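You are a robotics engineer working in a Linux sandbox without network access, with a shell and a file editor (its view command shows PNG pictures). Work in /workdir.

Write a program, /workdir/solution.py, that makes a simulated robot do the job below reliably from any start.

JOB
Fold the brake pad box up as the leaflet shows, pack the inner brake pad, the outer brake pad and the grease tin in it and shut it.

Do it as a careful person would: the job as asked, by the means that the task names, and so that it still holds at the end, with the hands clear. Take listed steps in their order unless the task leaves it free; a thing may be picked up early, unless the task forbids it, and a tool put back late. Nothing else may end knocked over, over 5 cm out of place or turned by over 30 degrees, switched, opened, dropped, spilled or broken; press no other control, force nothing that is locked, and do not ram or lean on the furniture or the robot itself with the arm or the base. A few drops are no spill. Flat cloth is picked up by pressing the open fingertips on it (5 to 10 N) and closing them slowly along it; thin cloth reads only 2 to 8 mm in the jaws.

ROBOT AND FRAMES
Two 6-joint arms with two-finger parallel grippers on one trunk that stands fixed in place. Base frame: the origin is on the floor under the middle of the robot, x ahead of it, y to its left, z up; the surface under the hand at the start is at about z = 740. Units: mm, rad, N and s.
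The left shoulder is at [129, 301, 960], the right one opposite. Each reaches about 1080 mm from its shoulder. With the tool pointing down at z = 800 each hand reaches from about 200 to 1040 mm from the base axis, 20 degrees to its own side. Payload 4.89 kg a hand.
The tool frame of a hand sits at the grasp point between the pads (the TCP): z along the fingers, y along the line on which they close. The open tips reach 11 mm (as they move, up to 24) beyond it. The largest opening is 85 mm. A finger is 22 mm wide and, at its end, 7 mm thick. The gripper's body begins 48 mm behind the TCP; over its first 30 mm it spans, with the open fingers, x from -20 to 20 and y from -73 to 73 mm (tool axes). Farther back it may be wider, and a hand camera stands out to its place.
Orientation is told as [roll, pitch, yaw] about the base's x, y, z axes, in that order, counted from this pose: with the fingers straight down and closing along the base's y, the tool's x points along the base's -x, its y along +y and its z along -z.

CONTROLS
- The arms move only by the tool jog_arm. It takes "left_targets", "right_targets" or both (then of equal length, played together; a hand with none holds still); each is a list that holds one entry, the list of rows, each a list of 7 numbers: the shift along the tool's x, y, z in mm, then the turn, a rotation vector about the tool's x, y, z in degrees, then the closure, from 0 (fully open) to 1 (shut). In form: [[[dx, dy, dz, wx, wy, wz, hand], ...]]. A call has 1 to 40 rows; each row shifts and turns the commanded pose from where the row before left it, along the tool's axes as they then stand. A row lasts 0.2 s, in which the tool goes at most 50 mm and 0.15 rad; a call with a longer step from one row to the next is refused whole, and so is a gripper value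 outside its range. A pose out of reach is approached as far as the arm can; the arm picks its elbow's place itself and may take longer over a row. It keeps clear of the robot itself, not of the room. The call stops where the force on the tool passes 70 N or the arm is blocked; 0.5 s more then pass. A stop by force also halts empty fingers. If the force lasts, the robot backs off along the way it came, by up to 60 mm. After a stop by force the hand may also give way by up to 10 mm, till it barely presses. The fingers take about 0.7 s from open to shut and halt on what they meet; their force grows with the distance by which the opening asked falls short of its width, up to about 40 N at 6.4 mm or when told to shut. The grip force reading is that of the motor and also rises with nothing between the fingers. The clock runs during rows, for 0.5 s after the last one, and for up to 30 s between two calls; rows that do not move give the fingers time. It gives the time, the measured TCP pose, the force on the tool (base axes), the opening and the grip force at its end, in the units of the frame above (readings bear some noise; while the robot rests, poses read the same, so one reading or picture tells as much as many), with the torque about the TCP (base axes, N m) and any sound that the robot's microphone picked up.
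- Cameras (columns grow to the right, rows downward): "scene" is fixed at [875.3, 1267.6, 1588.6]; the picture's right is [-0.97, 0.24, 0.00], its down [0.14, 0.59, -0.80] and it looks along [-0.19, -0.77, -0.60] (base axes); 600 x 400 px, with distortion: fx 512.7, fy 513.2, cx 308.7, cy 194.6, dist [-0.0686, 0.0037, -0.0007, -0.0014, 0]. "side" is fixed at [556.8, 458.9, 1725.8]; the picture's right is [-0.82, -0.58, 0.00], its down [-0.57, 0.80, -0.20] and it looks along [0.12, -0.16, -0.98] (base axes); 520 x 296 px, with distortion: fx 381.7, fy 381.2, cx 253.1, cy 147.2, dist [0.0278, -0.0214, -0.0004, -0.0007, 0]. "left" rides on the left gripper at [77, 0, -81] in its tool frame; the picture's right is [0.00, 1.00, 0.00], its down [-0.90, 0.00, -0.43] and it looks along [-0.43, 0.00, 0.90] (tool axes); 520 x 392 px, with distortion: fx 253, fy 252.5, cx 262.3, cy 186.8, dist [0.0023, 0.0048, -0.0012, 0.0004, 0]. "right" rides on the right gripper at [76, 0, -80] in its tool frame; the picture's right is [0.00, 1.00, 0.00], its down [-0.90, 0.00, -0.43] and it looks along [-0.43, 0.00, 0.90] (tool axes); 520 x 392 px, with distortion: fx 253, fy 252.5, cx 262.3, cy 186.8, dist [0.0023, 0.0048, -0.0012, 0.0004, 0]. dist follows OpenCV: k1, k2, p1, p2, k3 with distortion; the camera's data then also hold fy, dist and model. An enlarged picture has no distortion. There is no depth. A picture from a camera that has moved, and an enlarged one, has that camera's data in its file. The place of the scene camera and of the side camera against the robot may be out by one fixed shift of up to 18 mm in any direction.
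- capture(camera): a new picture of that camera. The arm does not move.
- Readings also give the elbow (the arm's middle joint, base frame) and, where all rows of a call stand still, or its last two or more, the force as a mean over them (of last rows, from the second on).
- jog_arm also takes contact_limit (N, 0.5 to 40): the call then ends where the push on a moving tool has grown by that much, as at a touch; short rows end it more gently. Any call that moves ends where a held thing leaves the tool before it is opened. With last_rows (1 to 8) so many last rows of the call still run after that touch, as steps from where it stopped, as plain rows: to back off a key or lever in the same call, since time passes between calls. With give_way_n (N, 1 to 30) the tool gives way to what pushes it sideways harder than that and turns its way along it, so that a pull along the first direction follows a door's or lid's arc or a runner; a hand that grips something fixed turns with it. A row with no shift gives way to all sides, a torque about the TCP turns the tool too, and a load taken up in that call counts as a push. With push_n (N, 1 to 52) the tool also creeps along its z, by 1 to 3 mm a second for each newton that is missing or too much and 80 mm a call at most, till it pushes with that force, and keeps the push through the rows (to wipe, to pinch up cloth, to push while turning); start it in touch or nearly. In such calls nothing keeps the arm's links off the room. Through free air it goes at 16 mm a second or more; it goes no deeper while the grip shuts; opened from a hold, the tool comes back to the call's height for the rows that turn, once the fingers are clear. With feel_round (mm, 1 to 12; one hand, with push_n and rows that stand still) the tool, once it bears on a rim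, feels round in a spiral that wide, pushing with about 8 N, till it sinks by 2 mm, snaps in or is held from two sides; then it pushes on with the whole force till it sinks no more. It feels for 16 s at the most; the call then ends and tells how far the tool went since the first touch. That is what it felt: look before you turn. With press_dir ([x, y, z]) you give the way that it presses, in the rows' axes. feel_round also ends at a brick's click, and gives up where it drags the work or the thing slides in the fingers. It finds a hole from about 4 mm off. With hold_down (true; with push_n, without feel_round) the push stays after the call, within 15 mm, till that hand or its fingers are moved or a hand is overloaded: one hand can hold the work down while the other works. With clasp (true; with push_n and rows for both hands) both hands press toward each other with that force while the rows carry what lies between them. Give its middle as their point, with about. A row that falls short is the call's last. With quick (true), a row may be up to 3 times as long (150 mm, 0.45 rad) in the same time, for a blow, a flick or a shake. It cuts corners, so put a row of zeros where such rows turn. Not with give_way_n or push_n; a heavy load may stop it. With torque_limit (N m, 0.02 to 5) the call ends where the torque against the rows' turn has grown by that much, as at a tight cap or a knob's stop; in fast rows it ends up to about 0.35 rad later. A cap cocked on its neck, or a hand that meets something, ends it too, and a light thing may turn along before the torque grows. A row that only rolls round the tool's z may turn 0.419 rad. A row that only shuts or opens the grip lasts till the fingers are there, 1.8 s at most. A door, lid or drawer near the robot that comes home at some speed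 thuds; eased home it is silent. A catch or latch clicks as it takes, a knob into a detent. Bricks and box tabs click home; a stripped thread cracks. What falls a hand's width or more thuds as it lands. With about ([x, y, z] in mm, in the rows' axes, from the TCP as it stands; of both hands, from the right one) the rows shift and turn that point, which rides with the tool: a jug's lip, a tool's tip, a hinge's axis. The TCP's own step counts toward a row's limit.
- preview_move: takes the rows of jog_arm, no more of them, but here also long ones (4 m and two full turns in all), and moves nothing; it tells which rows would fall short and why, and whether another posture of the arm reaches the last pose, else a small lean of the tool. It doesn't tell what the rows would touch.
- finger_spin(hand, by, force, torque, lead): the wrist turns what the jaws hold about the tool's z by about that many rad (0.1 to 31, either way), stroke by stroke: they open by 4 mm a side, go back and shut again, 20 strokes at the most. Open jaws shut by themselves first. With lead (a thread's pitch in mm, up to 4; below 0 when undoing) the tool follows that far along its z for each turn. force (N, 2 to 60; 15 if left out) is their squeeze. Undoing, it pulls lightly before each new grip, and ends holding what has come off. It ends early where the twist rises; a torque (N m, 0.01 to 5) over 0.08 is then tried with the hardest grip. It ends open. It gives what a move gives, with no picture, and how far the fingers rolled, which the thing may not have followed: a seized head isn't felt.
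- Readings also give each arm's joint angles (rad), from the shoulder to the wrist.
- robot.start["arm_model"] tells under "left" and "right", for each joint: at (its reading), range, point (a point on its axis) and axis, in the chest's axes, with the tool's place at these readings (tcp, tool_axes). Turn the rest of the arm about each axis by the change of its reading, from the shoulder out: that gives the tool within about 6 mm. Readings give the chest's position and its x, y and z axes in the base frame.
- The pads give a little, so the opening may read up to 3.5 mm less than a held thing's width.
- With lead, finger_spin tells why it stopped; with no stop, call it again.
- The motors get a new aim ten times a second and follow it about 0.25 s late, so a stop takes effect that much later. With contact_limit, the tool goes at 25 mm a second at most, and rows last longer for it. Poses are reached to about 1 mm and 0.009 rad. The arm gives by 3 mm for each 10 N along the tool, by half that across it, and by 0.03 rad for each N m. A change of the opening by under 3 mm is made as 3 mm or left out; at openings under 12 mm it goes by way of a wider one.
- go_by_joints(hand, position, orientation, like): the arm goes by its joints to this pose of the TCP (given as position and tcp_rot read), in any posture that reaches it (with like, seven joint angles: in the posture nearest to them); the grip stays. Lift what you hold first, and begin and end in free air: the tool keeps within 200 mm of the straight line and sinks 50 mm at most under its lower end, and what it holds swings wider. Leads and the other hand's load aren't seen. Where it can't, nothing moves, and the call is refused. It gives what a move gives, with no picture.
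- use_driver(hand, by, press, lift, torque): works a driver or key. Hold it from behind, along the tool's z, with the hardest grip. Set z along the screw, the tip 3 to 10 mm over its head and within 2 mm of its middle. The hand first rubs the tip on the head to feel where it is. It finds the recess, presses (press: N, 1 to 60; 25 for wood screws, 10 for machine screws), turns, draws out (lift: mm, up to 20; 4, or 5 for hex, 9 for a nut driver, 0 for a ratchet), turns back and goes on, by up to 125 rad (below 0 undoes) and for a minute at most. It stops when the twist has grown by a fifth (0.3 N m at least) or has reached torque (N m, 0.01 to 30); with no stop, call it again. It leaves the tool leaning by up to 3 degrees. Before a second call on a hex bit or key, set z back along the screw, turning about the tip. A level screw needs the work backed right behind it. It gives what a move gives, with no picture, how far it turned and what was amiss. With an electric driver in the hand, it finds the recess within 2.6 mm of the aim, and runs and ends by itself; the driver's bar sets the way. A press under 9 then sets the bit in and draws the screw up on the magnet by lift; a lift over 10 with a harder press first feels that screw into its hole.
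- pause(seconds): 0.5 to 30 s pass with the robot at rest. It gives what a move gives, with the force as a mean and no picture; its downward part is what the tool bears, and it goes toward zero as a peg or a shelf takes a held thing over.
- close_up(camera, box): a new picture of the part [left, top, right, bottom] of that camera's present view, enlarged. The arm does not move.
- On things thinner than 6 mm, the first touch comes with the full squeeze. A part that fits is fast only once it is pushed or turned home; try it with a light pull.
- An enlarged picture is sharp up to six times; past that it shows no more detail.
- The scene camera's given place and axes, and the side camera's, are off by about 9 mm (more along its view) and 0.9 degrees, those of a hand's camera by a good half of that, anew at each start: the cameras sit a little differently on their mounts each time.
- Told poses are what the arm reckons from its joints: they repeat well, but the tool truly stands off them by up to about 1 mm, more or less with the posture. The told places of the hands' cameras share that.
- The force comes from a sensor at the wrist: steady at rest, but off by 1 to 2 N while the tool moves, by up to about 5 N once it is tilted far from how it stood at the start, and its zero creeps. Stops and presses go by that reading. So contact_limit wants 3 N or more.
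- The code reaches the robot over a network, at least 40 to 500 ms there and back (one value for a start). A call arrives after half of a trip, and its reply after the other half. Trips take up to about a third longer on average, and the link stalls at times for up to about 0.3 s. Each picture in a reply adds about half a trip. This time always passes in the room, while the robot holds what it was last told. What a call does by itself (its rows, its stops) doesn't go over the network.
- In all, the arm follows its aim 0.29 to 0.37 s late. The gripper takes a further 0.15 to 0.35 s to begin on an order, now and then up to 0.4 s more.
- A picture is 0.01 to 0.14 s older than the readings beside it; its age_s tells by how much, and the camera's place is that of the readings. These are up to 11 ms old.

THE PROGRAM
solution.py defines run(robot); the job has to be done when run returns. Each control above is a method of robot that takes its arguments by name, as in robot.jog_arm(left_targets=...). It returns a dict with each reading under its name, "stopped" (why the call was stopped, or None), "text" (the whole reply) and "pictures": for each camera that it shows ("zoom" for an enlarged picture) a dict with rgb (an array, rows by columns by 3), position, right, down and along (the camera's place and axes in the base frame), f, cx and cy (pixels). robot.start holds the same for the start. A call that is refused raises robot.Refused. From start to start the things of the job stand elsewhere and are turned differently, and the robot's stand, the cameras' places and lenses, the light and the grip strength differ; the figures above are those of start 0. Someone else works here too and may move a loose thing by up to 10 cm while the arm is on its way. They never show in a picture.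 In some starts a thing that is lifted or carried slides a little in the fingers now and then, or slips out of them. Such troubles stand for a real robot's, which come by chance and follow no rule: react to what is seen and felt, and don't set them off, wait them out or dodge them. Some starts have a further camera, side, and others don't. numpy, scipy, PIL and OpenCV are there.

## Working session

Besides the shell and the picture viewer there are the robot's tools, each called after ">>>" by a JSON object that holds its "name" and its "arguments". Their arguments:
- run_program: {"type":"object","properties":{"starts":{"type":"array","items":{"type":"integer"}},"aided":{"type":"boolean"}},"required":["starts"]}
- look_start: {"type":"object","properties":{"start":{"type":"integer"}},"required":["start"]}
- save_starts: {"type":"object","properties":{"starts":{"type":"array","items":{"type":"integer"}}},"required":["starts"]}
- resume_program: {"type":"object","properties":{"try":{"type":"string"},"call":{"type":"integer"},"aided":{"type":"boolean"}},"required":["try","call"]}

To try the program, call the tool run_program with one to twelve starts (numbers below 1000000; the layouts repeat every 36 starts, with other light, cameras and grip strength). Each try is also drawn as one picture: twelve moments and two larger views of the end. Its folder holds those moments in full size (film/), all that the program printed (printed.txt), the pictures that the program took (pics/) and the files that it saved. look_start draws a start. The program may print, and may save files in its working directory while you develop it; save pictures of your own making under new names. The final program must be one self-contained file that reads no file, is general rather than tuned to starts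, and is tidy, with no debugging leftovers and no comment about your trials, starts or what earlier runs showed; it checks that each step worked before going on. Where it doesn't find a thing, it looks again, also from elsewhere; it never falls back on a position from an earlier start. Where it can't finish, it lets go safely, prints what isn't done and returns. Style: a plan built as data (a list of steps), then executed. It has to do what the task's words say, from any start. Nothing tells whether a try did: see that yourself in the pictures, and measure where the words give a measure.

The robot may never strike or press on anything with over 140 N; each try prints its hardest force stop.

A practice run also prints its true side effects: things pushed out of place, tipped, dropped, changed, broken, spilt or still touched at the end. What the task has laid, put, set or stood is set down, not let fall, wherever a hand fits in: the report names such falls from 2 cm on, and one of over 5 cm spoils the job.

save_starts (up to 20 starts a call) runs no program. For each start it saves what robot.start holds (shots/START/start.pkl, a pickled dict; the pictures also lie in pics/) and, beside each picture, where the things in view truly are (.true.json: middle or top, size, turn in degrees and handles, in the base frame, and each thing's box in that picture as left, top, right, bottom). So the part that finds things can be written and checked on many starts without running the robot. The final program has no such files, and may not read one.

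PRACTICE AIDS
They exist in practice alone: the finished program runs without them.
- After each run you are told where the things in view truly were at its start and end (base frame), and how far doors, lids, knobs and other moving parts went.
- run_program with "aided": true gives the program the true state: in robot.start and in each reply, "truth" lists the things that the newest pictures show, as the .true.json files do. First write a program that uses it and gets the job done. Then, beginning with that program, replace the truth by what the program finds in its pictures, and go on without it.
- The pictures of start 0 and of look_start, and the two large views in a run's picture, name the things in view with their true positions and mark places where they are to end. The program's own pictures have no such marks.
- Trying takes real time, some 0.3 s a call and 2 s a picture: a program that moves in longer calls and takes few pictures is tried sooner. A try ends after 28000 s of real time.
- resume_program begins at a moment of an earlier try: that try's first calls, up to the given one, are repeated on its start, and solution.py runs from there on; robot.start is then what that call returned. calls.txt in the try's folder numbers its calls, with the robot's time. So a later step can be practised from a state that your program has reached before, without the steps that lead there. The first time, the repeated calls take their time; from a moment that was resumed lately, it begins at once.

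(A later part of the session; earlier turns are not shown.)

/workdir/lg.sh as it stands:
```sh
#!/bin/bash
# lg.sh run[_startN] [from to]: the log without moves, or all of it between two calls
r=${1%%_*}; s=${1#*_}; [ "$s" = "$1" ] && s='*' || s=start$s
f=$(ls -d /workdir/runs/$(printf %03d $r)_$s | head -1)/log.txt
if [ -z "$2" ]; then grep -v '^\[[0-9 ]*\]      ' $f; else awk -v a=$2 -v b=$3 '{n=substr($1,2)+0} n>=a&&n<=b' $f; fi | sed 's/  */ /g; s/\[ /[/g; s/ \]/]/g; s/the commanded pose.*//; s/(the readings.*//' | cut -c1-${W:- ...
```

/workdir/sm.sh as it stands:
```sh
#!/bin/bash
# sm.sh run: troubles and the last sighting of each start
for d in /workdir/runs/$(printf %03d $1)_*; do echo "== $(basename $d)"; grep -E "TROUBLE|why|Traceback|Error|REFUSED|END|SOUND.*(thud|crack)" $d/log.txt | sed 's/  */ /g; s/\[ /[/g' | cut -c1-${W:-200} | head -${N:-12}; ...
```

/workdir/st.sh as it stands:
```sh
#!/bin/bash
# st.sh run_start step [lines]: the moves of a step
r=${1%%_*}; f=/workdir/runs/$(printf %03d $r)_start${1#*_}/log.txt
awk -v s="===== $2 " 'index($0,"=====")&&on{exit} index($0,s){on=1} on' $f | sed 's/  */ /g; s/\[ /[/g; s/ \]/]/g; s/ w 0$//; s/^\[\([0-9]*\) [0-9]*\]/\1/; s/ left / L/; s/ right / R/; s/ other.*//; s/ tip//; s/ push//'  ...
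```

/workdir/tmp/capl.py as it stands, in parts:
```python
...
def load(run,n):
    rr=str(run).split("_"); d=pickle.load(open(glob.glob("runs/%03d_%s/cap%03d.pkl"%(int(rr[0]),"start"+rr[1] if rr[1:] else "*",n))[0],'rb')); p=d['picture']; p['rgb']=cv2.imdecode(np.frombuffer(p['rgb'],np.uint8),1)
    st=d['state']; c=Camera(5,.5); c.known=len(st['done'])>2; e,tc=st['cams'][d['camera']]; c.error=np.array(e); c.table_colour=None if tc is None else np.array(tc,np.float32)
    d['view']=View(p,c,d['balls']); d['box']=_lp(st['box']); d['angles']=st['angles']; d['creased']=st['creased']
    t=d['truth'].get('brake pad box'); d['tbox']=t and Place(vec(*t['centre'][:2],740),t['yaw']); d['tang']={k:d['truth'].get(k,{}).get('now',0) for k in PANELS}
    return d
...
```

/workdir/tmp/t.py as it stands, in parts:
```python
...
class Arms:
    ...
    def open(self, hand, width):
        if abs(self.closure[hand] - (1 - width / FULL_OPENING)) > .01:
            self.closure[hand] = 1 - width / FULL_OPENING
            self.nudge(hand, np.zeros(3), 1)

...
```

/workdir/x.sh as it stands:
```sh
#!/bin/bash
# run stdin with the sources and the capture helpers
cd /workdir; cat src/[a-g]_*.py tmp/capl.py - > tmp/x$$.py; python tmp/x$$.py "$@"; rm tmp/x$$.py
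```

>>> {"name": "run_program", "arguments": {"starts": [8,11,12,13,14,15], "aided": true}}

```text
start 8: the program ran to its end; ended at 1335 s after 499 calls; force stops 0; side effects: none; picture: runs/073_start8/film.png
truly, at the start (base frame, mm): brake pad box middle [616.0, 322.0, 741.0], turned 137.0 degrees; inner brake pad middle [919.0, 344.0, 749.0], turned 117.0 degrees; brake pad box inside top [615.0, 321.0, 743.0], turned 137.0 degrees; outer brake pad middle [790.0, 199.0, 749.0], turned -151.0 degrees; grease tin middle [640.0, 67.0, 749.0], turned -125.0 degrees; brake pad box right front ear middle [600.0, 470.0, 741.0], turned to -0.0 degrees (shut 90.0, open 0.0); brake pad box right side middle [533.0, 399.0, 741.0], turned to 0.0 degrees (shut 90.0, open 0.0); brake pad box front wall middle [682.0, 392.0, 741.0], turned to -0.0 degrees (shut 90.0, open 0.0); brake pad box wall top middle [698.0, 410.0, 741.0], turned to -0.0 degrees (shut 90.0, open 0.0); brake pad box inner wall middle [715.0, 428.0, 741.0], turned to 0.0 degrees (shut 90.0, open 0.0); brake pad box right back ear middle [469.0, 329.0, 741.0], turned to 0.0 degrees (shut 90.0, open 0.0); brake pad box left lid wing middle [564.0, 113.0, 741.0], turned to 0.0 degrees (shut 90.0, open 0.0); brake pad box lid flap middle [432.0, 122.0, 741.0], turned to 0.0 degrees (shut 90.0, open 0.0); brake pad box back wall middle [551.0, 252.0, 741.0], turned to -0.0 degrees (shut 90.0, open 0.0); brake pad box left front ear middle [766.0, 317.0, 741.0], turned to -0.0 degrees (shut 90.0, open 0.0); brake pad box left back ear middle [635.0, 175.0, 741.0], turned to 0.0 degrees (shut 90.0, open 0.0)
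truly, at the end (base frame, mm): brake pad box middle [586.0, 184.0, 741.0], turned 168.0 degrees; inner brake pad middle [631.0, 172.0, 752.0], turned 76.0 degrees; brake pad box inside top [586.0, 183.0, 743.0], turned 168.0 degrees; outer brake pad middle [537.0, 196.0, 752.0], turned -103.0 degrees; grease tin middle [586.0, 183.0, 752.0], turned -137.0 degrees; brake pad box right front ear middle [538.0, 267.0, 762.0], turned to 89.6 degrees (shut 90.0, open 0.0); brake pad box wall top middle [601.0, 254.0, 785.0], turned to 89.3 degrees (shut 90.0, open 0.0); brake pad box right side middle [497.0, 204.0, 763.0], turned to 91.0 degrees (shut 90.0, open 0.0); brake pad box right lid wing middle [501.0, 198.0, 766.0], turned to 92.6 degrees (shut 90.0, open 0.0); brake pad box front wall middle [602.0, 257.0, 763.0], turned to 89.3 degrees (shut 90.0, open 0.0)
truly, parts that move: brake pad box right front ear turns from 90 (shut) to 0 (open) degrees: -0 at the start, -78.9 to 157.2 on the way, 89.6 at the end; brake pad box right side turns from 90 (shut) to 0 (open) degrees: 0 at the start, 0 to 161 on the way, 91 at the end; brake pad box front wall turns from 90 (shut) to 0 (open) degrees: -0 at the start, -0.1 to 90.5 on the way, 89.3 at the end; brake pad box wall top turns from 90 (shut) to 0 (open) degrees: -0 at the start, -0 to 98.4 on the way, 89.3 at the end; brake pad box inner wall turns from 90 (shut) to 0 (open) degrees: 0 at the start, 0 to 99.8 on the way, 89.8 at the end; brake pad box right back ear turns from 90 (shut) to 0 (open) degrees: 0 at the start, -78.9 to 157.3 on the way, 89.4 at the end; brake pad box left lid wing turns from 90 (shut) to 0 (open) degrees: 0 at the start, 0 to 172 on the way, 90.2 at the end; brake pad box lid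 flap turns from 90 (shut) to 0 (open) degrees: 0 at the start, 0 to 95.2 on the way, 84.7 at the end
The box is folded, packed and shut.

start 11: the program ran to its end; ended at 1328 s after 498 calls; force stops 0; side effects: none; picture: runs/073_start11/film.png
truly, at the start (base frame, mm): brake pad box middle [678.0, 478.0, 741.0], turned 100.0 degrees; inner brake pad middle [901.0, 338.0, 749.0], turned -68.0 degrees; brake pad box inside top [677.0, 477.0, 743.0], turned 100.0 degrees; outer brake pad middle [825.0, 247.0, 749.0], turned -98.0 degrees; grease tin middle [593.0, 237.0, 749.0], turned -80.0 degrees; brake pad box right lid wing middle [474.0, 546.0, 741.0], turned to 0.0 degrees (shut 90.0, open 0.0); brake pad box right back ear middle [565.0, 572.0, 741.0], turned to 0.0 degrees (shut 90.0, open 0.0); brake pad box lid middle [495.0, 445.0, 741.0], turned to -0.0 degrees (shut 90.0, open 0.0); brake pad box lid flap middle [410.0, 430.0, 741.0], turned to 0.0 degrees (shut 90.0, open 0.0); brake pad box back wall middle [584.0, 461.0, 741.0], turned to -0.0 degrees (shut 90.0, open 0.0); brake pad box right side middle [659.0, 589.0, 741.0], turned to 0.0 degrees (shut 90.0, open 0.0); brake pad box left lid wing middle [510.0, 343.0, 741.0], turned to 0.0 degrees (shut 90.0, open 0.0); brake pad box left back ear middle [604.0, 350.0, 741.0], turned to 0.0 degrees (shut 90.0, open 0.0); brake pad box right front ear middle [755.0, 606.0, 741.0], turned to -0.0 degrees (shut 90.0, open 0.0)
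truly, at the end (base frame, mm): brake pad box middle [588.0, 232.0, 741.0], turned 111.0 degrees; inner brake pad middle [604.0, 186.0, 752.0], turned 19.0 degrees; brake pad box inside top [587.0, 232.0, 743.0], turned 111.0 degrees; outer brake pad middle [570.0, 277.0, 752.0], turned -160.0 degrees; grease tin middle [587.0, 232.0, 752.0], turned -91.0 degrees; brake pad box right lid wing middle [553.0, 311.0, 766.0], turned to 92.0 degrees (shut 90.0, open 0.0); brake pad box right back ear middle [498.0, 269.0, 762.0], turned to 89.4 degrees (shut 90.0, open 0.0); brake pad box right side middle [556.0, 318.0, 763.0], turned to 90.9 degrees (shut 90.0, open 0.0); brake pad box lid middle [582.0, 230.0, 783.0], turned to 94.4 degrees (shut 90.0, open 0.0); brake pad box back wall middle [518.0, 205.0, 763.0], turned to 87.2 degrees (shut 90.0, open 0.0); brake pad box right front ear middle [632.0, 318.0, 763.0], turned to 89.6 degrees (shut 90.0, open 0.0)
truly, parts that move: brake pad box right lid wing turns from 90 (shut) to 0 (open) degrees: 0 at the start, 0 to 172 on the way, 92 at the end; brake pad box right back ear turns from 90 (shut) to 0 (open) degrees: 0 at the start, -78.9 to 157.4 on the way, 89.4 at the end; brake pad box lid turns from 90 (shut) to 0 (open) degrees: -0 at the start, -0.3 to 94.4 on the way, 94.4 at the end; brake pad box lid flap turns from 90 (shut) to 0 (open) degrees: 0 at the start, 0 to 95.6 on the way, 85.1 at the end; brake pad box back wall turns from 90 (shut) to 0 (open) degrees: -0 at the start, -0.3 to 90.6 on the way, 87.2 at the end; brake pad box right side turns from 90 (shut) to 0 (open) degrees: 0 at the start, 0 to 161 on the way, 90.9 at the end; brake pad box left lid wing turns from 90 (shut) to 0 (open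) degrees: 0 at the start, 0 to 172 on the way, 92.6 at the end; brake pad box left back ear turns from 90 (shut) to 0 (open) degrees: 0 at the start, -78.9 to 156.1 on the way, 89.4 at the end
The box is folded, packed and shut.

start 12: the program ran to its end; ended at 1212 s after 473 calls; force stops 0; side effects: none; picture: runs/073_start12/film.png
truly, at the start (base frame, mm): brake pad box middle [743.0, -85.0, 741.0], turned -94.0 degrees; inner brake pad middle [1016.0, -345.0, 749.0], turned -151.0 degrees; brake pad box inside top [744.0, -85.0, 743.0], turned -94.0 degrees; outer brake pad middle [616.0, -292.0, 749.0], turned -134.0 degrees; grease tin middle [763.0, -298.0, 749.0], turned 149.0 degrees; box leaflet middle [727.0, -484.0, 873.0], turned 180.0 degrees; brake pad box right front ear middle [637.0, -191.0, 741.0], turned to -0.0 degrees (shut 90.0, open 0.0); brake pad box right side middle [735.0, -198.0, 741.0], turned to 0.0 degrees (shut 90.0, open 0.0); brake pad box left front ear middle [653.0, 34.0, 741.0], turned to -0.0 degrees (shut 90.0, open 0.0); brake pad box right back ear middle [830.0, -205.0, 741.0], turned to 0.0 degrees (shut 90.0, open 0.0); brake pad box inner wall middle [598.0, -75.0, 741.0], turned to 0.0 degrees (shut 90.0, open 0.0); brake pad box wall top middle [622.0, -77.0, 741.0], turned to -0.0 degrees (shut 90.0, open 0.0); brake pad box left side middle [751.0, 28.0, 741.0], turned to 0.0 degrees (shut 90.0, open 0.0); brake pad box front wall middle [647.0, -78.0, 741.0], turned to -0.0 degrees (shut 90.0, open 0.0); brake pad box right lid wing middle [924.0, -202.0, 741.0], turned to 0.0 degrees (shut 90.0, open 0.0)
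truly, at the end (base frame, mm): brake pad box middle [523.0, -69.0, 741.0], turned -97.0 degrees; inner brake pad middle [530.0, -20.0, 752.0], turned 174.0 degrees; brake pad box inside top [525.0, -69.0, 743.0], turned -97.0 degrees; outer brake pad middle [520.0, -119.0, 752.0], turned 174.0 degrees; grease tin middle [527.0, -70.0, 752.0], turned 144.0 degrees; brake pad box right side middle [513.0, -159.0, 763.0], turned to 90.5 degrees (shut 90.0, open 0.0); brake pad box right lid wing middle [518.0, -155.0, 767.0], turned to 91.9 degrees (shut 90.0, open 0.0); brake pad box right front ear middle [445.0, -124.0, 763.0], turned to 89.6 degrees (shut 90.0, open 0.0)
truly, parts that move: brake pad box right front ear turns from 90 (shut) to 0 (open) degrees: -0 at the start, -78.9 to 158.6 on the way, 89.6 at the end; brake pad box right side turns from 90 (shut) to 0 (open) degrees: 0 at the start, 0 to 161.1 on the way, 90.5 at the end; brake pad box left front ear turns from 90 (shut) to 0 (open) degrees: -0 at the start, -78.7 to 156.3 on the way, 89.6 at the end; brake pad box right back ear turns from 90 (shut) to 0 (open) degrees: 0 at the start, -78.9 to 158.3 on the way, 89.4 at the end; brake pad box inner wall turns from 90 (shut) to 0 (open) degrees: 0 at the start, 0 to 99.7 on the way, 90.8 at the end; brake pad box wall top turns from 90 (shut) to 0 (open) degrees: -0 at the start, -0 to 98.2 on the way, 88.2 at the end; brake pad box left side turns from 90 (shut) to 0 (open) degrees: 0 at the start, 0 to 160.7 on the way, 90.7 at the end; brake pad box front wall turns from 90 (shut) to 0 (open) degrees: -0 at the start, -0.1 to 90.5 on the way, 89.3 at the end
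The box is folded, packed and shut.

start 13: the program ran to its end; ended at 1171 s after 483 calls; force stops 0; side effects: pad box left dust is still touched; picture: runs/073_start13/film.png
truly, at the start (base frame, mm): brake pad box middle [845.0, -110.0, 741.0], turned 54.0 degrees; inner brake pad middle [810.0, -348.0, 749.0], turned -6.0 degrees; brake pad box inside top [844.0, -109.0, 743.0], turned 54.0 degrees; outer brake pad middle [605.0, -348.0, 749.0], turned -28.0 degrees; grease tin middle [471.0, -256.0, 749.0], turned -102.0 degrees; box leaflet middle [702.0, -527.0, 873.0], turned -179.0 degrees; brake pad box lid flap middle [624.0, 48.0, 741.0], turned to 0.0 degrees (shut 90.0, open 0.0); brake pad box lid middle [694.0, -2.0, 741.0], turned to -0.0 degrees (shut 90.0, open 0.0); brake pad box left lid wing middle [631.0, -84.0, 741.0], turned to 0.0 degrees (shut 90.0, open 0.0); brake pad box right lid wing middle [751.0, 84.0, 741.0], turned to 0.0 degrees (shut 90.0, open 0.0); brake pad box back wall middle [767.0, -54.0, 741.0], turned to -0.0 degrees (shut 90.0, open 0.0); brake pad box left back ear middle [702.0, -147.0, 741.0], turned to 0.0 degrees (shut 90.0, open 0.0); brake pad box right back ear middle [834.0, 37.0, 741.0], turned to 0.0 degrees (shut 90.0, open 0.0); brake pad box left side middle [779.0, -202.0, 741.0], turned to 0.0 degrees (shut 90.0, open 0.0)
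truly, at the end (base frame, mm): brake pad box middle [542.0, -243.0, 741.0], turned 87.0 degrees; inner brake pad middle [534.0, -288.0, 752.0], turned -4.0 degrees; brake pad box inside top [540.0, -243.0, 743.0], turned 87.0 degrees; outer brake pad middle [394.0, -364.0, 749.0], turned -28.0 degrees; grease tin middle [337.0, -262.0, 749.0], turned -101.0 degrees; brake pad box left lid wing middle [373.0, -326.0, 809.0], turned to 78.8 degrees (shut 90.0, open 0.0); brake pad box left back ear middle [467.0, -307.0, 762.0], turned to 87.0 degrees (shut 90.0, open 0.0); brake pad box lid middle [370.0, -236.0, 794.0], turned to 16.7 degrees (shut 90.0, open 0.0); brake pad box back wall middle [447.0, -239.0, 748.0], turned to 18.2 degrees (shut 90.0, open 0.0); brake pad box lid flap middle [312.0, -233.0, 851.0], turned to 49.7 degrees (shut 90.0, open 0.0); brake pad box left side middle [537.0, -334.0, 763.0], turned to 91.5 degrees (shut 90.0, open 0.0); brake pad box right back ear middle [473.0, -173.0, 762.0], turned to 87.4 degrees (shut 90.0, open 0.0); brake pad box right lid wing middle [381.0, -149.0, 809.0], turned to 91.4 degrees (shut 90.0, open 0.0); brake pad box left front ear middle [610.0, -310.0, 762.0], turned to 89.6 degrees (shut 90.0, open 0.0); brake pad box wall top middle [613.0, -247.0, 785.0], turned to 89.1 degrees (shut 90.0, open 0.0); brake pad box inner wall middle [609.0, -246.0, 763.0], turned to 90.0 degrees (shut 90.0, open 0.0)
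truly, parts that move: brake pad box lid flap turns from 90 (shut) to 0 (open) degrees: 0 at the start, 0 to 90.3 on the way, 49.7 at the end; brake pad box lid turns from 90 (shut) to 0 (open) degrees: -0 at the start, -0.2 to 48.1 on the way, 16.7 at the end; brake pad box left lid wing turns from 90 (shut) to 0 (open) degrees: 0 at the start, 0 to 172 on the way, 78.8 at the end; brake pad box right lid wing turns from 90 (shut) to 0 (open) degrees: 0 at the start, 0 to 172 on the way, 91.4 at the end; brake pad box back wall turns from 90 (shut) to 0 (open) degrees: -0 at the start, -0.3 to 61.9 on the way, 18.2 at the end; brake pad box left back ear turns from 90 (shut) to 0 (open) degrees: 0 at the start, -78.9 to 156.8 on the way, 87 at the end; brake pad box right back ear turns from 90 (shut) to 0 (open) degrees: 0 at the start, -78.9 to 157.5 on the way, 87.4 at the end; brake pad box left side turns from 90 (shut) to 0 (open) degrees: 0 at the start, 0 to 161 on the way, 91.5 at the end
pack the outer brake pad: an arm fell short of its aim
pack the outer brake pad: an arm fell short of its aim
pack the outer brake pad: an arm fell short of its aim
pack the outer brake pad: an arm fell short of its aim
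pack the outer brake pad: an arm fell short of its aim
Not done: pack the outer brake pad; pack the grease tin; shut the lid and tuck in its flap

start 14: the program ran to its end; ended at 1251 s after 486 calls; force stops 0; side effects: none; picture: runs/073_start14/film.png
truly, at the start (base frame, mm): brake pad box middle [735.0, 261.0, 741.0], turned 114.0 degrees; inner brake pad middle [1042.0, 326.0, 749.0], turned 94.0 degrees; brake pad box inside top [734.0, 261.0, 743.0], turned 114.0 degrees; outer brake pad middle [716.0, 15.0, 749.0], turned -137.0 degrees; grease tin middle [658.0, -99.0, 749.0], turned 144.0 degrees; brake pad box left lid wing middle [605.0, 90.0, 741.0], turned to 0.0 degrees (shut 90.0, open 0.0); brake pad box right back ear middle [602.0, 326.0, 741.0], turned to 0.0 degrees (shut 90.0, open 0.0); brake pad box right lid wing middle [520.0, 278.0, 741.0], turned to 0.0 degrees (shut 90.0, open 0.0); brake pad box right side middle [689.0, 365.0, 741.0], turned to 0.0 degrees (shut 90.0, open 0.0); brake pad box back wall middle [648.0, 222.0, 741.0], turned to -0.0 degrees (shut 90.0, open 0.0); brake pad box lid middle [565.0, 185.0, 741.0], turned to 0.0 degrees (shut 90.0, open 0.0); brake pad box lid flap middle [487.0, 150.0, 741.0], turned to 0.0 degrees (shut 90.0, open 0.0); brake pad box left back ear middle [694.0, 119.0, 741.0], turned to 0.0 degrees (shut 90.0, open 0.0); brake pad box right front ear middle [778.0, 404.0, 741.0], turned to -0.0 degrees (shut 90.0, open 0.0); brake pad box left side middle [781.0, 158.0, 741.0], turned to 0.0 degrees (shut 90.0, open 0.0); brake pad box front wall middle [823.0, 300.0, 741.0], turned to -0.0 degrees (shut 90.0, open 0.0)
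truly, at the end (base frame, mm): brake pad box middle [670.0, 84.0, 741.0], turned 107.0 degrees; inner brake pad middle [682.0, 37.0, 752.0], turned 17.0 degrees; brake pad box inside top [668.0, 83.0, 743.0], turned 107.0 degrees; outer brake pad middle [654.0, 131.0, 752.0], turned -163.0 degrees; grease tin middle [668.0, 86.0, 752.0], turned 132.0 degrees
truly, parts that move: brake pad box left lid wing turns from 90 (shut) to 0 (open) degrees: 0 at the start, 0 to 172 on the way, 91.7 at the end; brake pad box right back ear turns from 90 (shut) to 0 (open) degrees: 0 at the start, -78.9 to 156.1 on the way, 89.4 at the end; brake pad box right lid wing turns from 90 (shut) to 0 (open) degrees: 0 at the start, 0 to 172 on the way, 92.4 at the end; brake pad box right side turns from 90 (shut) to 0 (open) degrees: 0 at the start, 0 to 161 on the way, 90.8 at the end; brake pad box back wall turns from 90 (shut) to 0 (open) degrees: -0 at the start, -0.3 to 90.6 on the way, 87.1 at the end; brake pad box lid turns from 90 (shut) to 0 (open) degrees: 0 at the start, -0.2 to 93.8 on the way, 93.8 at the end; brake pad box lid flap turns from 90 (shut) to 0 (open) degrees: 0 at the start, 0 to 95.7 on the way, 85.7 at the end; brake pad box left back ear turns from 90 (shut) to 0 (open) degrees: 0 at the start, -78.9 to 155.2 on the way, 89.4 at the end
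The box is folded, packed and shut.

start 15: the program ran to its end; ended at 1537 s after 573 calls; force stops 0; side effects: none; picture: runs/073_start15/film.png
truly, at the start (base frame, mm): brake pad box middle [668.0, 269.0, 741.0], turned 145.0 degrees; inner brake pad middle [912.0, 292.0, 749.0], turned -51.0 degrees; brake pad box inside top [667.0, 268.0, 743.0], turned 145.0 degrees; outer brake pad middle [1003.0, 392.0, 749.0], turned 23.0 degrees; grease tin middle [679.0, -12.0, 749.0], turned 9.0 degrees; brake pad box right side middle [576.0, 334.0, 741.0], turned to 0.0 degrees (shut 90.0, open 0.0); brake pad box right front ear middle [632.0, 414.0, 741.0], turned to -0.0 degrees (shut 90.0, open 0.0); brake pad box lid flap middle [511.0, 47.0, 741.0], turned to 0.0 degrees (shut 90.0, open 0.0); brake pad box right back ear middle [521.0, 256.0, 741.0], turned to 0.0 degrees (shut 90.0, open 0.0); brake pad box left lid wing middle [643.0, 55.0, 741.0], turned to 0.0 degrees (shut 90.0, open 0.0); brake pad box lid middle [561.0, 117.0, 741.0], turned to 0.0 degrees (shut 90.0, open 0.0); brake pad box front wall middle [723.0, 347.0, 741.0], turned to -0.0 degrees (shut 90.0, open 0.0); brake pad box wall top middle [738.0, 367.0, 741.0], turned to -0.0 degrees (shut 90.0, open 0.0); brake pad box inner wall middle [752.0, 387.0, 741.0], turned to 0.0 degrees (shut 90.0, open 0.0); brake pad box back wall middle [613.0, 191.0, 741.0], turned to -0.0 degrees (shut 90.0, open 0.0); brake pad box left back ear middle [705.0, 126.0, 741.0], turned to 0.0 degrees (shut 90.0, open 0.0)
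truly, at the end (base frame, mm): brake pad box middle [639.0, 213.0, 741.0], turned 169.0 degrees; inner brake pad middle [687.0, 197.0, 752.0], turned -100.0 degrees; brake pad box inside top [639.0, 211.0, 743.0], turned 169.0 degrees; outer brake pad middle [591.0, 216.0, 752.0], turned 79.0 degrees; grease tin middle [639.0, 209.0, 752.0], turned 0.0 degrees; brake pad box right front ear middle [589.0, 294.0, 762.0], turned to 89.6 degrees (shut 90.0, open 0.0); brake pad box right side middle [550.0, 229.0, 763.0], turned to 91.5 degrees (shut 90.0, open 0.0); brake pad box right lid wing middle [533.0, 119.0, 846.0], turned to 91.8 degrees (shut 90.0, open 0.0)
truly, parts that move: brake pad box right side turns from 90 (shut) to 0 (open) degrees: 0 at the start, 0 to 161.1 on the way, 91.5 at the end; brake pad box right front ear turns from 90 (shut) to 0 (open) degrees: -0 at the start, -78.9 to 156 on the way, 89.6 at the end; brake pad box lid flap turns from 90 (shut) to 0 (open) degrees: 0 at the start, 0 to 90.5 on the way, 50.5 at the end; brake pad box right back ear turns from 90 (shut) to 0 (open) degrees: 0 at the start, -78.9 to 156.3 on the way, 87.8 at the end; brake pad box left lid wing turns from 90 (shut) to 0 (open) degrees: 0 at the start, 0 to 172 on the way, 85.3 at the end; brake pad box lid turns from 90 (shut) to 0 (open) degrees: 0 at the start, -0.2 to 48.1 on the way, 23.4 at the end; brake pad box front wall turns from 90 (shut) to 0 (open) degrees: -0 at the start, -0.1 to 90.6 on the way, 89.3 at the end; brake pad box wall top turns from 90 (shut) to 0 (open) degrees: -0 at the start, -0 to 98.6 on the way, 86.5 at the end
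slide the blank within reach: the grease tin isn't in the jaws
shut the lid and tuck in its flap: stopped in row 26 (right hand): the force on the tool changed by as much as was asked; the commanded pose now lies on the row's line, as far along as the tool got
shut the lid and tuck in its flap: stopped in row 25 (right hand): the force on the tool changed by as much as was asked; the commanded pose now lies on the row's line, as far along as the tool got
shut the lid and tuck in its flap: stopped in row 26 (right hand): the force on the tool changed by as much as was asked; the commanded pose now lies on the row's line, as far along as the tool got
shut the lid and tuck in its flap: stopped in row 27 (right hand): the force on the tool changed by as much as was asked; the commanded pose now lies on the row's line, as far along as the tool got
shut the lid and tuck in its flap: stopped in row 25 (right hand): the force on the tool changed by as much as was asked; the commanded pose now lies on the row's line, as far along as the tool got
Not done: shut the lid and tuck in its flap
```

```bash
cd /workdir; ./sm.sh 73 | cut -c1-220
```

```text
== 073_start11
[498 1328] END cpu 57
[497 1324] see share 0.99 moved 1.9 box [588.2 232.1] 110.8 err [-0. -0.2] -0.2 | fw=91/89? wt=90/89 iw=90/90? bw=92/87 lid=87/94 flap=84/85 ls=91/91 lfe=87/90 lbe=87/89 lw=94/93 rs=95/91 rfe=87/90? rbe=87/89 rw=95/92
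== 073_start12
[473 1212] END cpu 38
[472 1207] see share 1.00 moved 1.0 box [523.5 -66.9] 263.5 err [-2.1 0.3] 0.5 | fw=91/89 wt=90/88 iw=90/91 bw=88/87? lid=90/94 flap=85/86 ls=96/91 lfe=89/90 lbe=89/89? lw=98/94 rs=93/90 rfe=89/90 rbe=89/89? rw=96/92
== 073_start13
[453 1106] TROUBLE an arm fell short of its aim ['pick_up', 'approach', 'travel', 'follow', 'play']
[453 1106] why ['left hand out of reach, approached as far as the arm can: row 10 (row 10: the arm would meet the other arm; short by 7.0 mm and 0.052 rad)'] gap [5.]
[454 1107] TROUBLE an arm fell short of its aim ['recover', 'let_go', 'back_off', 'go', 'play']
[454 1107] why ['left hand out of reach, approached as far as the arm can: row 2 (row 2: the arm would meet the other arm; short by 9.0 mm and 0.0 rad)'] gap [5.]
[460 1122] TROUBLE an arm fell short of its aim ['pick_up', 'approach', 'travel', 'follow', 'play']
[460 1122] why ['left hand out of reach, approached as far as the arm can: row 20 (row 20: the arm would meet the other arm; short by 45.0 mm and 0.017 rad)'] gap [1.]
[461 1123] TROUBLE an arm fell short of its aim ['recover', 'let_go', 'back_off', 'go', 'play']
[461 1123] why ['left hand out of reach, approached as far as the arm can: row 2 (row 2: the arm would meet the other arm; short by 8.0 mm and 0.0 rad)'] gap [2.]
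[467 1138] TROUBLE an arm fell short of its aim ['pick_up', 'approach', 'travel', 'follow', 'play']
[467 1138] why ['left hand out of reach, approached as far as the arm can: row 19 (row 19: the arm would meet the other arm; short by 8.0 mm and 0.0 rad)'] gap [6.]
[468 1139] TROUBLE an arm fell short of its aim ['recover', 'let_go', 'back_off', 'go', 'play']
[468 1139] why ['left hand out of reach, approached as far as the arm can: row 2 (row 2: the arm would meet the other arm; short by 11.0 mm and 0.0 rad)'] gap [6.]
[440 1079] see share 0.99 moved 1.3 box [ 581.5 -210.8] 51.4 err [0.6 1.1] 0.4 | fw=90/89 wt=90/89 iw=90/90 bw=25/30? lid=20/23? flap=51/50 ls=93/92 lfe=87/90 lbe=87/87? lw=93/91? rs=94/91 rfe=89/90 rbe=87/88 rw=95/91
== 073_start14
[486 1251] END cpu 38
[485 1247] see share 0.97 moved 2.2 box [669.5 84.2] 107.5 err [0.3 0.4] 0.5 | fw=90/89? wt=90/90 iw=90/89 bw=87/87 lid=91/94 flap=85/86 ls=94/91 lfe=89/90? lbe=89/89 lw=93/92 rs=95/91 rfe=87/90? rbe=87/89 rw=95/92
== 073_start15
[76 202] TROUBLE the grease tin isn't in the jaws ['run', 'carry_out', 'carry_out', 'make_room', 'clear_away', 'pick_up']
[500 1315] TROUBLE stopped in row 26 (right hand): the force on the tool changed by as mu ['carry_out', 'carry_out', 'shut', 'go', 'play']
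[500 1315] why ["stopped in row 26 (right hand): the force on the tool changed by as much as was asked; the commanded pose now lies on the row's line, as far along as the tool got"] gap [125.]
[517 1369] TROUBLE stopped in row 25 (right hand): the force on the tool changed by as mu ['carry_out', 'carry_out', 'shut', 'go', 'play']
[517 1369] why ["stopped in row 25 (right hand): the force on the tool changed by as much as was asked; the commanded pose now lies on the row's line, as far along as the tool got"] gap [125.]
[534 1420] TROUBLE stopped in row 26 (right hand): the force on the tool changed by as mu ['carry_out', 'carry_out', 'shut', 'go', 'play']
[534 1420] why ["stopped in row 26 (right hand): the force on the tool changed by as much as was asked; the commanded pose now lies on the row's line, as far along as the tool got"] gap [124.]
[551 1473] TROUBLE stopped in row 27 (right hand): the force on the tool changed by as mu ['carry_out', 'carry_out', 'shut', 'go', 'play']
[551 1473] why ["stopped in row 27 (right hand): the force on the tool changed by as much as was asked; the commanded pose now lies on the row's line, as far along as the tool got"] gap [124.]
[568 1523] TROUBLE stopped in row 25 (right hand): the force on the tool changed by as mu ['carry_out', 'carry_out', 'shut', 'go', 'play']
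[568 1523] why ["stopped in row 25 (right hand): the force on the tool changed by as much as was asked; the commanded pose now lies on the row's line, as far along as the tool got"] gap [125.]
[573 1536] END cpu 73
[572 1532] see share 0.93 moved 1.5 box [638.8 208. ] 169.0 err [-0.8 4.9] -0.0 | fw=90/89? wt=90/86 iw=90/93 bw=51/47 lid=21/23 flap=16/50 ls=94/91 lfe=87/90? lbe=87/88 lw=88/85 rs=93/92 rfe=87/90? rbe=87/88 rw=95/92
== 073_start8
[499 1335] END cpu 65
[498 1331] see share 1.00 moved 2.1 box [585.3 185.7] 168.1 err [ 1. -1.5] 0.1 | fw=89/89? wt=90/89 iw=90/90 bw=87/87 lid=91/95 flap=85/85 ls=93/91 lfe=87/90? lbe=87/89 lw=92/90 rs=92/91 rfe=87/90? rbe=87/89 rw=95/93
```

```bash
cd /workdir; W=210 ./lg.sh 73_13 | tail -32 | cut -c1-210; 
```

```text
[467 1138] right at [378.4 -370.3 1079.4] local [-251.3 59.3 339.4] z [0.0, -0.0, -1.0] roll [-16.] slack [22.] push [-0.2 -0.6 -2.7]
[468 1139] TROUBLE an arm fell short of its aim ['recover', 'let_go', 'back_off', 'go', 'play']
[468 1139] why ['left hand out of reach, approached as far as the arm can: row 2 (row 2: the arm would meet the other arm; short by 11.0 mm and 0.0 rad)'] gap [6.]
[468 1139] left at [408. -315.4 802.5] local [-189.9 70.4 62.5] z [-0.0, -0.0, -1.0] roll [-29.] slack [201.] push [0. -1.5 -0.9]
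[468 1139] right at [378.4 -370.2 1079.5] local [-251.2 59.4 339.5] z [0.0, -0.0, -1.0] roll [-15.] slack [22.] push [-0.2 -0.7 -2.6]
[471 1146] sight_thing [393. -363.8 740.] 152.0 score 0.86 from [393. -363.8 740.] 150.0
[472 1146] label ('outer brake pad', np.float32(0.67001045))
[472 1146] thing outer brake pad [393. -363.8 740.] 152.0 err [-1. 0.2] 0.0
[474 1153] TROUBLE an arm fell short of its aim ['pick_up', 'approach', 'travel', 'follow', 'play']
[474 1153] why ['left hand out of reach, approached as far as the arm can: row 19 (row 19: the arm would meet the other arm; short by 13.0 mm and 0.0 rad)'] gap [6.]
[474 1153] left at [408. -312. 805.9] local [-187.3 72.5 65.9] z [0.0, -0.0, -1.0] roll [-29.] slack [209.] push [-0.2 -1.2 -0.9]
[474 1153] right at [378.5 -370.2 1079.4] local [-251.2 59.3 339.4] z [0.0, 0.0, -1.0] roll [-16.] slack [22.] push [0.5 -1.3 -3.3]
[475 1154] TROUBLE an arm fell short of its aim ['recover', 'let_go', 'back_off', 'go', 'play']
[475 1154] why ['left hand out of reach, approached as far as the arm can: row 2 (row 2: the arm would meet the other arm; short by 10.0 mm and 0.0 rad)'] gap [6.]
[475 1154] left at [408.3 -311.9 806.1] local [-187. 72.4 66.1] z [0.0, -0.0, -1.0] roll [-29.] slack [210.] push [-0.2 -1.1 -0.8]
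[475 1154] right at [378.6 -370.2 1079.4] local [-251.1 59.2 339.4] z [0.0, 0.0, -1.0] roll [-16.] slack [22.] push [0.4 -1.3 -3.2]
[478 1162] sight_thing [393. -363.8 740.] 152.0 score 0.87 from [393. -363.8 740.] 150.0
[479 1162] label ('outer brake pad', np.float32(0.6140068))
[479 1162] thing outer brake pad [393. -363.8 740.] 152.0 err [-1. 0.2] 0.0
[481 1169] TROUBLE an arm fell short of its aim ['pick_up', 'approach', 'travel', 'follow', 'play']
[481 1169] why ['left hand out of reach, approached as far as the arm can: row 19 (row 19: the arm would meet the other arm; short by 6.0 mm and 0.0 rad)'] gap [3.]
[481 1169] left at [406.2 -317.4 800.7] local [-192.6 70.5 60.7] z [-0.0, 0.01, -1.0] roll [-29.] slack [197.] push [-0.3 -2.1 -1.2]
[481 1169] right at [378.5 -370.5 1080.] local [-251.4 59.1 340.] z [0.0, 0.0, -1.0] roll [-16.] slack [22.] push [0.5 -1.2 -2.9]
[482 1170] TROUBLE an arm fell short of its aim ['recover', 'let_go', 'back_off', 'go', 'play']
[482 1170] why ['left hand out of reach, approached as far as the arm can: row 2 (row 2: the arm would meet the other arm; short by 8.0 mm and 0.0 rad)'] gap [4.]
[482 1170] left at [406.3 -317.3 800.6] local [-192.5 70.5 60.6] z [-0.0, 0.0, -1.0] roll [-29.] slack [199.] push [-0.6 -1.8 -0.7]
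[482 1170] right at [378.7 -370.2 1080.] local [-251. 59.1 340.] z [0.0, 0.0, -1.0] roll [-16.] slack [22.] push [0.3 -1.5 -2.9]
[483 1171] TROUBLE an arm fell short of its aim ['leave', 'let_go', 'back_off', 'go', 'play']
[483 1171] why ['left hand out of reach, approached as far as the arm can: row 2 (row 2: the arm would meet the other arm; short by 8.0 mm and 0.0 rad)'] gap [4.]
[483 1171] left at [406.3 -317.3 800.7] local [-192.5 70.5 60.7] z [-0.0, 0.0, -1.0] roll [-29.] slack [199.] push [-0.4 -1.7 -0.9]
[483 1171] right at [378.7 -370.2 1080.] local [-251. 59.1 340.] z [0.0, 0.0, -1.0] roll [-16.] slack [22.] push [0.2 -1.5 -2.9]
[483 1171] END cpu 37
```

```bash
cd /workdir; W=210 ./lg.sh 73_15 | awk '{n=substr($1,2)+0} n>=60&&n<=90 || n>280&&n<510' | grep -v "label\|sight_thing" | cut -c1-215; W=200 ./lg.sh 73_15 492 502
```

```text
[66 176] see share 1.00 moved 41.6 box [628.1 292.6] 169.6 err [-4.4 -4.4] -0.4 | 
[66 176] work_place Place(origin=array([608.1, 172.6, 740.]), yaw=np.float64(169.566163557739)) cpu 2.0
[69 185] thing grease tin [668.4 -100.2 740.] 0.0 err [0.4 0.8] -9.0
[76 202] TROUBLE the grease tin isn't in the jaws ['run', 'carry_out', 'carry_out', 'make_room', 'clear_away', 'pick_up']
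[79 209] see share 1.00 moved 0.2 box [628.1 292.4] 169.5 err [-4.4 -4.3] -0.5 | 
[79 209] work_place Place(origin=array([608.1, 172.4, 740.]), yaw=np.float64(169.53787610934103)) cpu 2.5
[82 219] thing grease tin [746.4 -121.2 740.] 0.0 err [-1.6 1.8] -11.0
[82 219] work_place Place(origin=array([608.1, 172.4, 740.]), yaw=np.float64(169.53787610934103)) cpu 2.4
[82 219] slide ['left'] 15 [628.1 292.4] 170 -> [604.1 148.4] 170
[304 799] see share 1.00 moved 6.9 box [620.6 188.2] 168.7 err [0.2 0.9] -0.3 | fw=90/89 wt=90/88 iw=90/90 ls=94/92 lfe=87/90? lbe=87/88 lw=88/87 rs=93/92 rfe=87/90? rbe=87/87
[304 799] ===== 9 fold the lid's right wing
[312 818] see share 0.99 moved 0.7 box [620.3 188.] 168.9 err [0.5 1.1] -0.1 | fw=90/89? wt=90/88 iw=90/90 ls=94/92 lfe=87/90? lbe=87/88 lw=88/87 rs=93/92 rfe=87/90? rbe=87/87
[335 883] see share 1.00 moved 2.3 box [622. 189.3] 168.9 err [0.1 -0.3] -0.1 | fw=90/89? wt=90/88 iw=90/90 ls=94/92 lfe=87/90? lbe=87/88 lw=88/87 rs=93/92 rfe=87/90? rbe=87/87 rw=95/92
[335 883] ===== 10 fold the lid's flap
[343 906] see share 0.98 moved 0.6 box [622.2 188.8] 168.9 err [-0.3 0.2] -0.1 | fw=90/89? wt=90/88 iw=90/90 ls=94/92 lfe=87/90? lbe=87/88 lw=88/87 rs=93/92 rfe=87/90? rbe=87/87 rw=95/92
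[362 955] see share 1.00 moved 4.7 box [626.6 187.9] 168.7 err [-0.8 1.] -0.3 | fw=90/89? wt=90/88 iw=90/90? flap=51/51 ls=94/92 lfe=87/90? lbe=87/87 lw=88/87 rs=93/92 rfe=87/90 rbe=87/87 rw=95/92
[362 955] ===== 11 crease the lid
[369 972] see share 1.00 moved 1.0 box [626.1 187.4] 168.6 err [-0.4 1.5] -0.4 | fw=90/89 wt=90/88 iw=90/91 flap=51/51? ls=94/92 lfe=87/90 lbe=87/87 lw=88/87? rs=93/92 rfe=87/90 rbe=87/87 rw=95/92?
[391 1026] see share 1.00 moved 2.6 box [628.5 187.6] 168.5 err [-0.6 0.3] -0.5 | fw=90/89? wt=90/88 iw=90/91 lid=20/20 flap=51/51 ls=94/92 lfe=87/90? lbe=87/87 lw=88/87 rs=93/92 rfe=87/90? rbe=87/87 rw=95/92
[391 1026] ===== 12 raise the back wall
[400 1049] see share 0.99 moved 0.8 box [629.1 187.6] 168.3 err [-1.2 0.2] -0.7 | fw=90/89 wt=90/88 iw=90/91 lid=20/20 flap=51/51? ls=94/92 lfe=87/90 lbe=87/87 lw=88/87? rs=93/92 rfe=87/90 rbe=87/87 rw=95/92?
[413 1105] see share 0.97 moved 3.0 box [628.7 189.8] 168.7 err [0.5 -0.7] -0.3 | fw=90/89? wt=90/88 iw=90/91? bw=27/30 lid=20/23 flap=51/51 ls=94/92 lfe=87/90? lbe=87/88 lw=88/87 rs=93/92 rfe=87/90 rbe=87/87 r
[413 1105] ===== 13 make sure of room for shutting
[413 1105] ===== 14 pack the inner brake pad
[417 1117] thing inner brake pad [910.4 291.8 740.] 128.0 err [-1.6 -0.2] -1.0
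[426 1136] see share 0.98 moved 3.3 box [628.6 186.8] 168.5 err [-0.1 2.2] -0.5 | fw=90/89 wt=90/88 iw=90/91 bw=27/30 lid=20/23? flap=51/51 ls=94/92 lfe=87/90 lbe=87/88 lw=88/87 rs=93/92? rfe=87/90 rbe=87/87? r
[434 1154] ===== 15 pack the outer brake pad
[438 1160] thing outer brake pad [1002.4 390.8 740.] 23.0 err [-0.6 -1.2] 0.0
[438 1160] slide ['left'] 9 [1002.4 390.8] 23 -> [957.4 390.8] 23
[450 1184] thing outer brake pad [959.4 391.8 740.] 23.0 err [0.4 -0.2] 0.0
[459 1205] see share 1.00 moved 2.1 box [630.1 187.1] 168.2 err [-0.3 0.8] 0.2 | fw=90/89 wt=90/88 iw=90/91 bw=27/30? lid=20/23 flap=51/51 ls=94/91 lfe=87/90 lbe=87/88 lw=88/87 rs=93/92? rfe=87/90 rbe=87/87? rw
[467 1224] ===== 16 pack the grease tin
[470 1235] thing grease tin [749.4 -125.2 740.] 0.0 err [1.4 -2.2] -11.0
[479 1258] see share 1.00 moved 1.1 box [630.8 187.9] 168.2 err [-0.8 -0.1] 0.2 | fw=90/89 wt=90/88 iw=90/91 bw=27/30 lid=20/22? flap=51/51 ls=94/91 lfe=87/90 lbe=87/88 lw=88/87 rs=93/92? rfe=87/90 rbe=87/87? r
[487 1276] ===== 17 shut the lid and tuck in its flap
[490 1282] see share 0.98 moved 1.0 box [630.4 187.3] 168.3 err [-0.6 0.6] 0.3 | fw=90/89 wt=90/88 iw=90/91 bw=27/30 lid=20/22 flap=51/51 ls=94/91 lfe=87/90 lbe=87/88 lw=88/87 rs=93/92? rfe=87/90? rbe=87/87? rw
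[497 1296] see share 1.00 moved 2.7 box [631.5 189.7] 168.4 err [-1.1 -2.] 0.4 | fw=90/89 wt=90/88 iw=90/91 bw=27/30? lid=20/22 flap=51/51 ls=94/91 lfe=87/90 lbe=87/88? lw=88/87 rs=93/92 rfe=87/90 rbe=87/87? rw
[500 1315] TROUBLE stopped in row 26 (right hand): the force on the tool changed by as mu ['carry_out', 'carry_out', 'shut', 'go', 'play']
[500 1315] why ["stopped in row 26 (right hand): the force on the tool changed by as much as was asked; 
[500 1315] left at [649.8 276.6 761.8] local [-0.4 -88.8 21.8] z [-0.08, -0.42, -0.9] roll [113.] slack [295.] push [-0.5 -3.3 -1.4]
[500 1315] right at [623.8 153.6 828.3] local [0.2 36.8 88.3] z [0.08, 0.35, -0.93] roll [-46.] slack [379.] push [0. 0.6 -2.1]
[504 1324] sight_box share 0.73 cpu 1.8
[504 1324] see share 0.73 moved 59.4 box [650.9 244.7] 167.7 err [-8.7 -54.3] -1.3 | fw=90/89? wt=90/88 iw=90/91 bw=39/47 lid=24/24 flap=19/51 ls=94/91 lfe=87/90? lbe=87/88 lw=88/86 rs=93/92 rfe=87/90? rbe=87/8
[507 1334] see share 0.92 moved 54.9 box [632.6 194.9] 168.7 err [-0.2 -1.9] -0.3 | fw=90/89 wt=90/88 iw=90/91 bw=39/47? lid=24/24 flap=19/51 ls=94/91 lfe=87/90 lbe=87/88 lw=88/86 rs=93/92? rfe=87/90 rbe=87/88?
[493 1290] left 6 tip [0.2 -128.9 60.8] aim [0. -128.9 60.3] push [0.7 -0.2 0.1] other [-0.4 -0.2 1.] w 0
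[496 1296] right 3 tip [-0.4 255.3 72.6] aim [-0. 255. 72.] push [-0.1 0.7 -0.5] other [0.1 -0.3 0.3] w 0
[497 1296] see share 1.00 moved 2.7 box [631.5 189.7] 168.4 err [-1.1 -2.] 0.4 | fw=90/89 wt=90/88 iw=90/91 bw=27/30? lid=20/22 flap=51/51 ls=94/91 lfe=87/90 lbe=87/88? lw=88/87 rs=93/92 rfe=87/90 rbe
[498 1300] left 9 tip [-0. -87.5 21.2] aim [-0. -86.9 21.2] push [0.7 -0.6 -0.1] other [0.1 0.4 -0.4] w 0
[500 1315] TROUBLE stopped in row 26 (right hand): the force on the tool changed by as mu ['carry_out', 'carry_out', 'shut', 'go', 'play']
[500 1315] why ["stopped in row 26 (right hand): the force on the tool changed by as much as was asked; 
[500 1315] left at [649.8 276.6 761.8] local [-0.4 -88.8 21.8] z [-0.08, -0.42, -0.9] roll [113.] slack [295.] push [-0.5 -3.3 -1.4]
[500 1315] right at [623.8 153.6 828.3] local [0.2 36.8 88.3] z [0.08, 0.35, -0.93] roll [-46.] slack [379.] push [0. 0.6 -2.1]
[501 1317] left 7 tip [0. -87.3 84.6] aim [-0.4 -88.8 85.] push [0.4 -0.6 -0.2] other [0.7 -1.5 -1.5] w 0
```

```bash
cd /workdir; W=180 ./lg.sh 73_13 438 460 | grep -v " at \[" | sed 's/other.*//' ; ./x.sh <<'EOF'
import pickle,glob
for f in sorted(glob.glob('runs/073_start13/cap4[4-9]*.pkl')):
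    d=pickle.load(open(f,'rb')); t=d['truth']['brake pad box']; print(f[-7:],d['camera'],t['centre'],t['yaw'],'brake pad box' in d['fresh'],d['poses'][d['camera']][0].round())
EOF
W=130 ./st.sh 73_15 8 40
```

```text
[438 1075] right 6 tip [1.2 -160.4 30.6] aim [-0. -160. 30.] push [-1.2 0.6 2.7] 
[440 1079] see share 0.99 moved 1.3 box [581.5 -210.8] 51.4 err [0.6 1.1] 0.4 | fw=90/89 wt=90/89 iw=90/90 bw=25/30? lid=20/23? flap=51/50 ls=93/92 lfe=87/90 lbe=87/87? lw=93/91? r
[441 1082] right 10 tip [-46.5 2.3 58.4] aim [-49. 3. 58.] push [-0.6 0.9 3.2] 
[442 1084] right 3 tip [-48.8 3.4 57.9] aim [-49. 3. 58.] push [-0.5 0.8 3.3] 
[445 1092] right 1 tip [-48.2 3.3 2.5] aim [-48.3 3.4 2.4] push [0.1 -0.2 -2.8] 
[446 1094] right 6 tip [-48.7 3.7 72.2] aim [-48.3 3.4 72.4] push [0.2 -0.7 -2.9] 
[447 1097] right 7 tip [-1.1 -161.1 75.4] aim [-0.4 -161.1 75.3] push [0.1 -2. -3.1] 
[448 1097] sight_thing [548.6 -245.3 743.] 142.4 score 0.87 from [548.6 -247.3 743.] 141.4
[448 1097] ===== 15 pack the outer brake pad
[451 1102] sight_thing [393. -363.8 740.] 152.0 score 0.87 from [392. -363.8 740.] 150.0
[452 1102] label ('outer brake pad', np.float32(0.5967678))
[452 1102] thing outer brake pad [393. -363.8 740.] 152.0 err [-1. 0.2] 0.0
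[453 1106] TROUBLE an arm fell short of its aim ['pick_up', 'approach', 'travel', 'follow', 'play']
[453 1106] why ['left hand out of reach, approached as far as the arm can: row 10 (row 10: the arm would meet the 
[454 1107] TROUBLE an arm fell short of its aim ['recover', 'let_go', 'back_off', 'go', 'play']
[454 1107] why ['left hand out of reach, approached as far as the arm can: row 2 (row 2: the arm would meet the 
[457 1115] sight_thing [393. -363.8 740.] 152.0 score 0.85 from [393. -363.8 740.] 150.0
[458 1115] label ('outer brake pad', np.float32(0.6767509))
[458 1115] thing outer brake pad [393. -363.8 740.] 152.0 err [-1. 0.2] 0.0
[460 1122] TROUBLE an arm fell short of its aim ['pick_up', 'approach', 'travel', 'follow', 'play']
[460 1122] why ['left hand out of reach, approached as far as the arm can: row 20 (row 20: the arm would meet the 
440.pkl left [582.0, -212.0, 741.0] 51.0 True [ 540. -110. 1035.]
448.pkl left [581.0, -212.0, 741.0] 51.0 True [ 541. -109. 1036.]
451.pkl left [581.0, -212.0, 741.0] 51.0 True [ 435. -318.  838.]
457.pkl right [581.0, -212.0, 741.0] 51.0 True [ 456. -363.  839.]
464.pkl right [544.0, -241.0, 741.0] 85.0 True [ 456. -365.  839.]
471.pkl right [543.0, -242.0, 741.0] 86.0 True [ 456. -363.  838.]
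478.pkl right [543.0, -242.0, 741.0] 86.0 True [ 456. -365.  838.]
269 ===== 8 fold the lid's Lwing
271 L14 [39.6 170. 65.2] aim [40. 169.5 64.5] [0.3 -1.1 -2.]
272 L3 [40.5 169.2 64.2] aim [40. 169.5 64.5] [0.4 -1.2 -2.]
273 L7 [40. 169.3 14.8] aim [40. 169.5 14.5] [0.3 0.2 0.5]
274 L2 [39.9 169.3 8.2] aim [40. 169.5 6.5] [-0.3 -0.2 -3.7]
275 L2 [39.8 169.3 7.8] aim [40. 169.5 1.4] [-4.4 0.1 -17.4]
276 L1 [39.8 169.3 7.8] aim [40. 169.5 2.5] [-3.8 -0.2 -15.6]
278 see share 1.00 moved 0.9 box [616.9 190.7] 170.0 err [0. 0.3] 0.0 | fw=90/89? wt=90/89? iw=90/90 ls=94/92 lfe=87/90? lbe=87/88
279 R26 [-137.7 199.7 56.5] aim [-138.7 200. 57.] [0.1 -0.2 -0.5]
280 R3 [-138.7 200.4 56.9] aim [-138.7 200. 57.] [-0.2 0.3 -0.7]
281 R6 [-138.8 200.4 11.9] aim [-138.7 200. 12.] [0.2 -0.4 -0.1]
282 L4 [40.3 168.9 7.7] aim [44.6 169. -10.7] [0.8 -2.4 -43.3]
283 L1 [40.2 169. 7.7] aim [42.5 169.6 -10.5] [-4.7 -0.8 -44.7]
284 R5 [-138.2 201.1 0.] aim [-138. 200.4 -2.4] [0.7 -0.6 -3.1]
285 R6 [-132.9 201.1 0.] aim [-131.3 200.8 -4.7] [4.7 1.3 -7.9]
286 R6 [-132.7 201. 0.3] aim [-121.5 198.8 -6.3] [26.2 -0.5 -6.2]
287 R1 [-132.7 201. 0.3] aim [-123.4 198.9 -4.5] [23.6 -2.1 -3.1]
288 R1 [-132.7 201.1 0.3] aim [-123.7 200. -5.2] [21.5 0.4 -4.9]
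289 R19 [-127.5 204.4 13.7] aim [-116.8 201.7 8.6] [27.4 -1.1 -4.4]
290 R8 [-121.8 204.3 23.7] aim [-116.4 202. 20.5] [12.8 -3.3 -4.6]
292 R4 [-142.8 201.7 24.7] aim [-142.9 201.3 24.5] [-0. -0.3 -0.2]
294 R43 [-67. 200.5 6.7] aim [-64.6 201.4 -1.8] [1.1 0.7 -16.]
295 R1 [-67.1 200.5 6.6] aim [-64.6 201.4 -0.7] [1.3 0.7 -15.9]
296 R1 [-67.1 200.5 6.7] aim [-64.6 201.4 0.4] [1.9 1.8 -12.1]
297 R1 [-67.1 200.5 6.7] aim [-64.6 201.4 -0.7] [1.8 1.2 -14.]
299 R31 [-59.4 200.5 49.6] aim [-59. 200. 50.] [-0.2 -0. 0.4]
301 L5 [39.2 169.7 8.3] aim [39.3 170.7 7.] [-1.4 0.7 -3.9]
302 L5 [39.1 170.9 66.7] aim [39.3 170.7 67.] [0.1 0. 0.6]
304 see share 1.00 moved 6.9 box [620.6 188.2] 168.7 err [0.2 0.9] -0.3 | fw=90/89 wt=90/88 iw=90/90 ls=94/92 lfe=87/90? lbe=87/88
```

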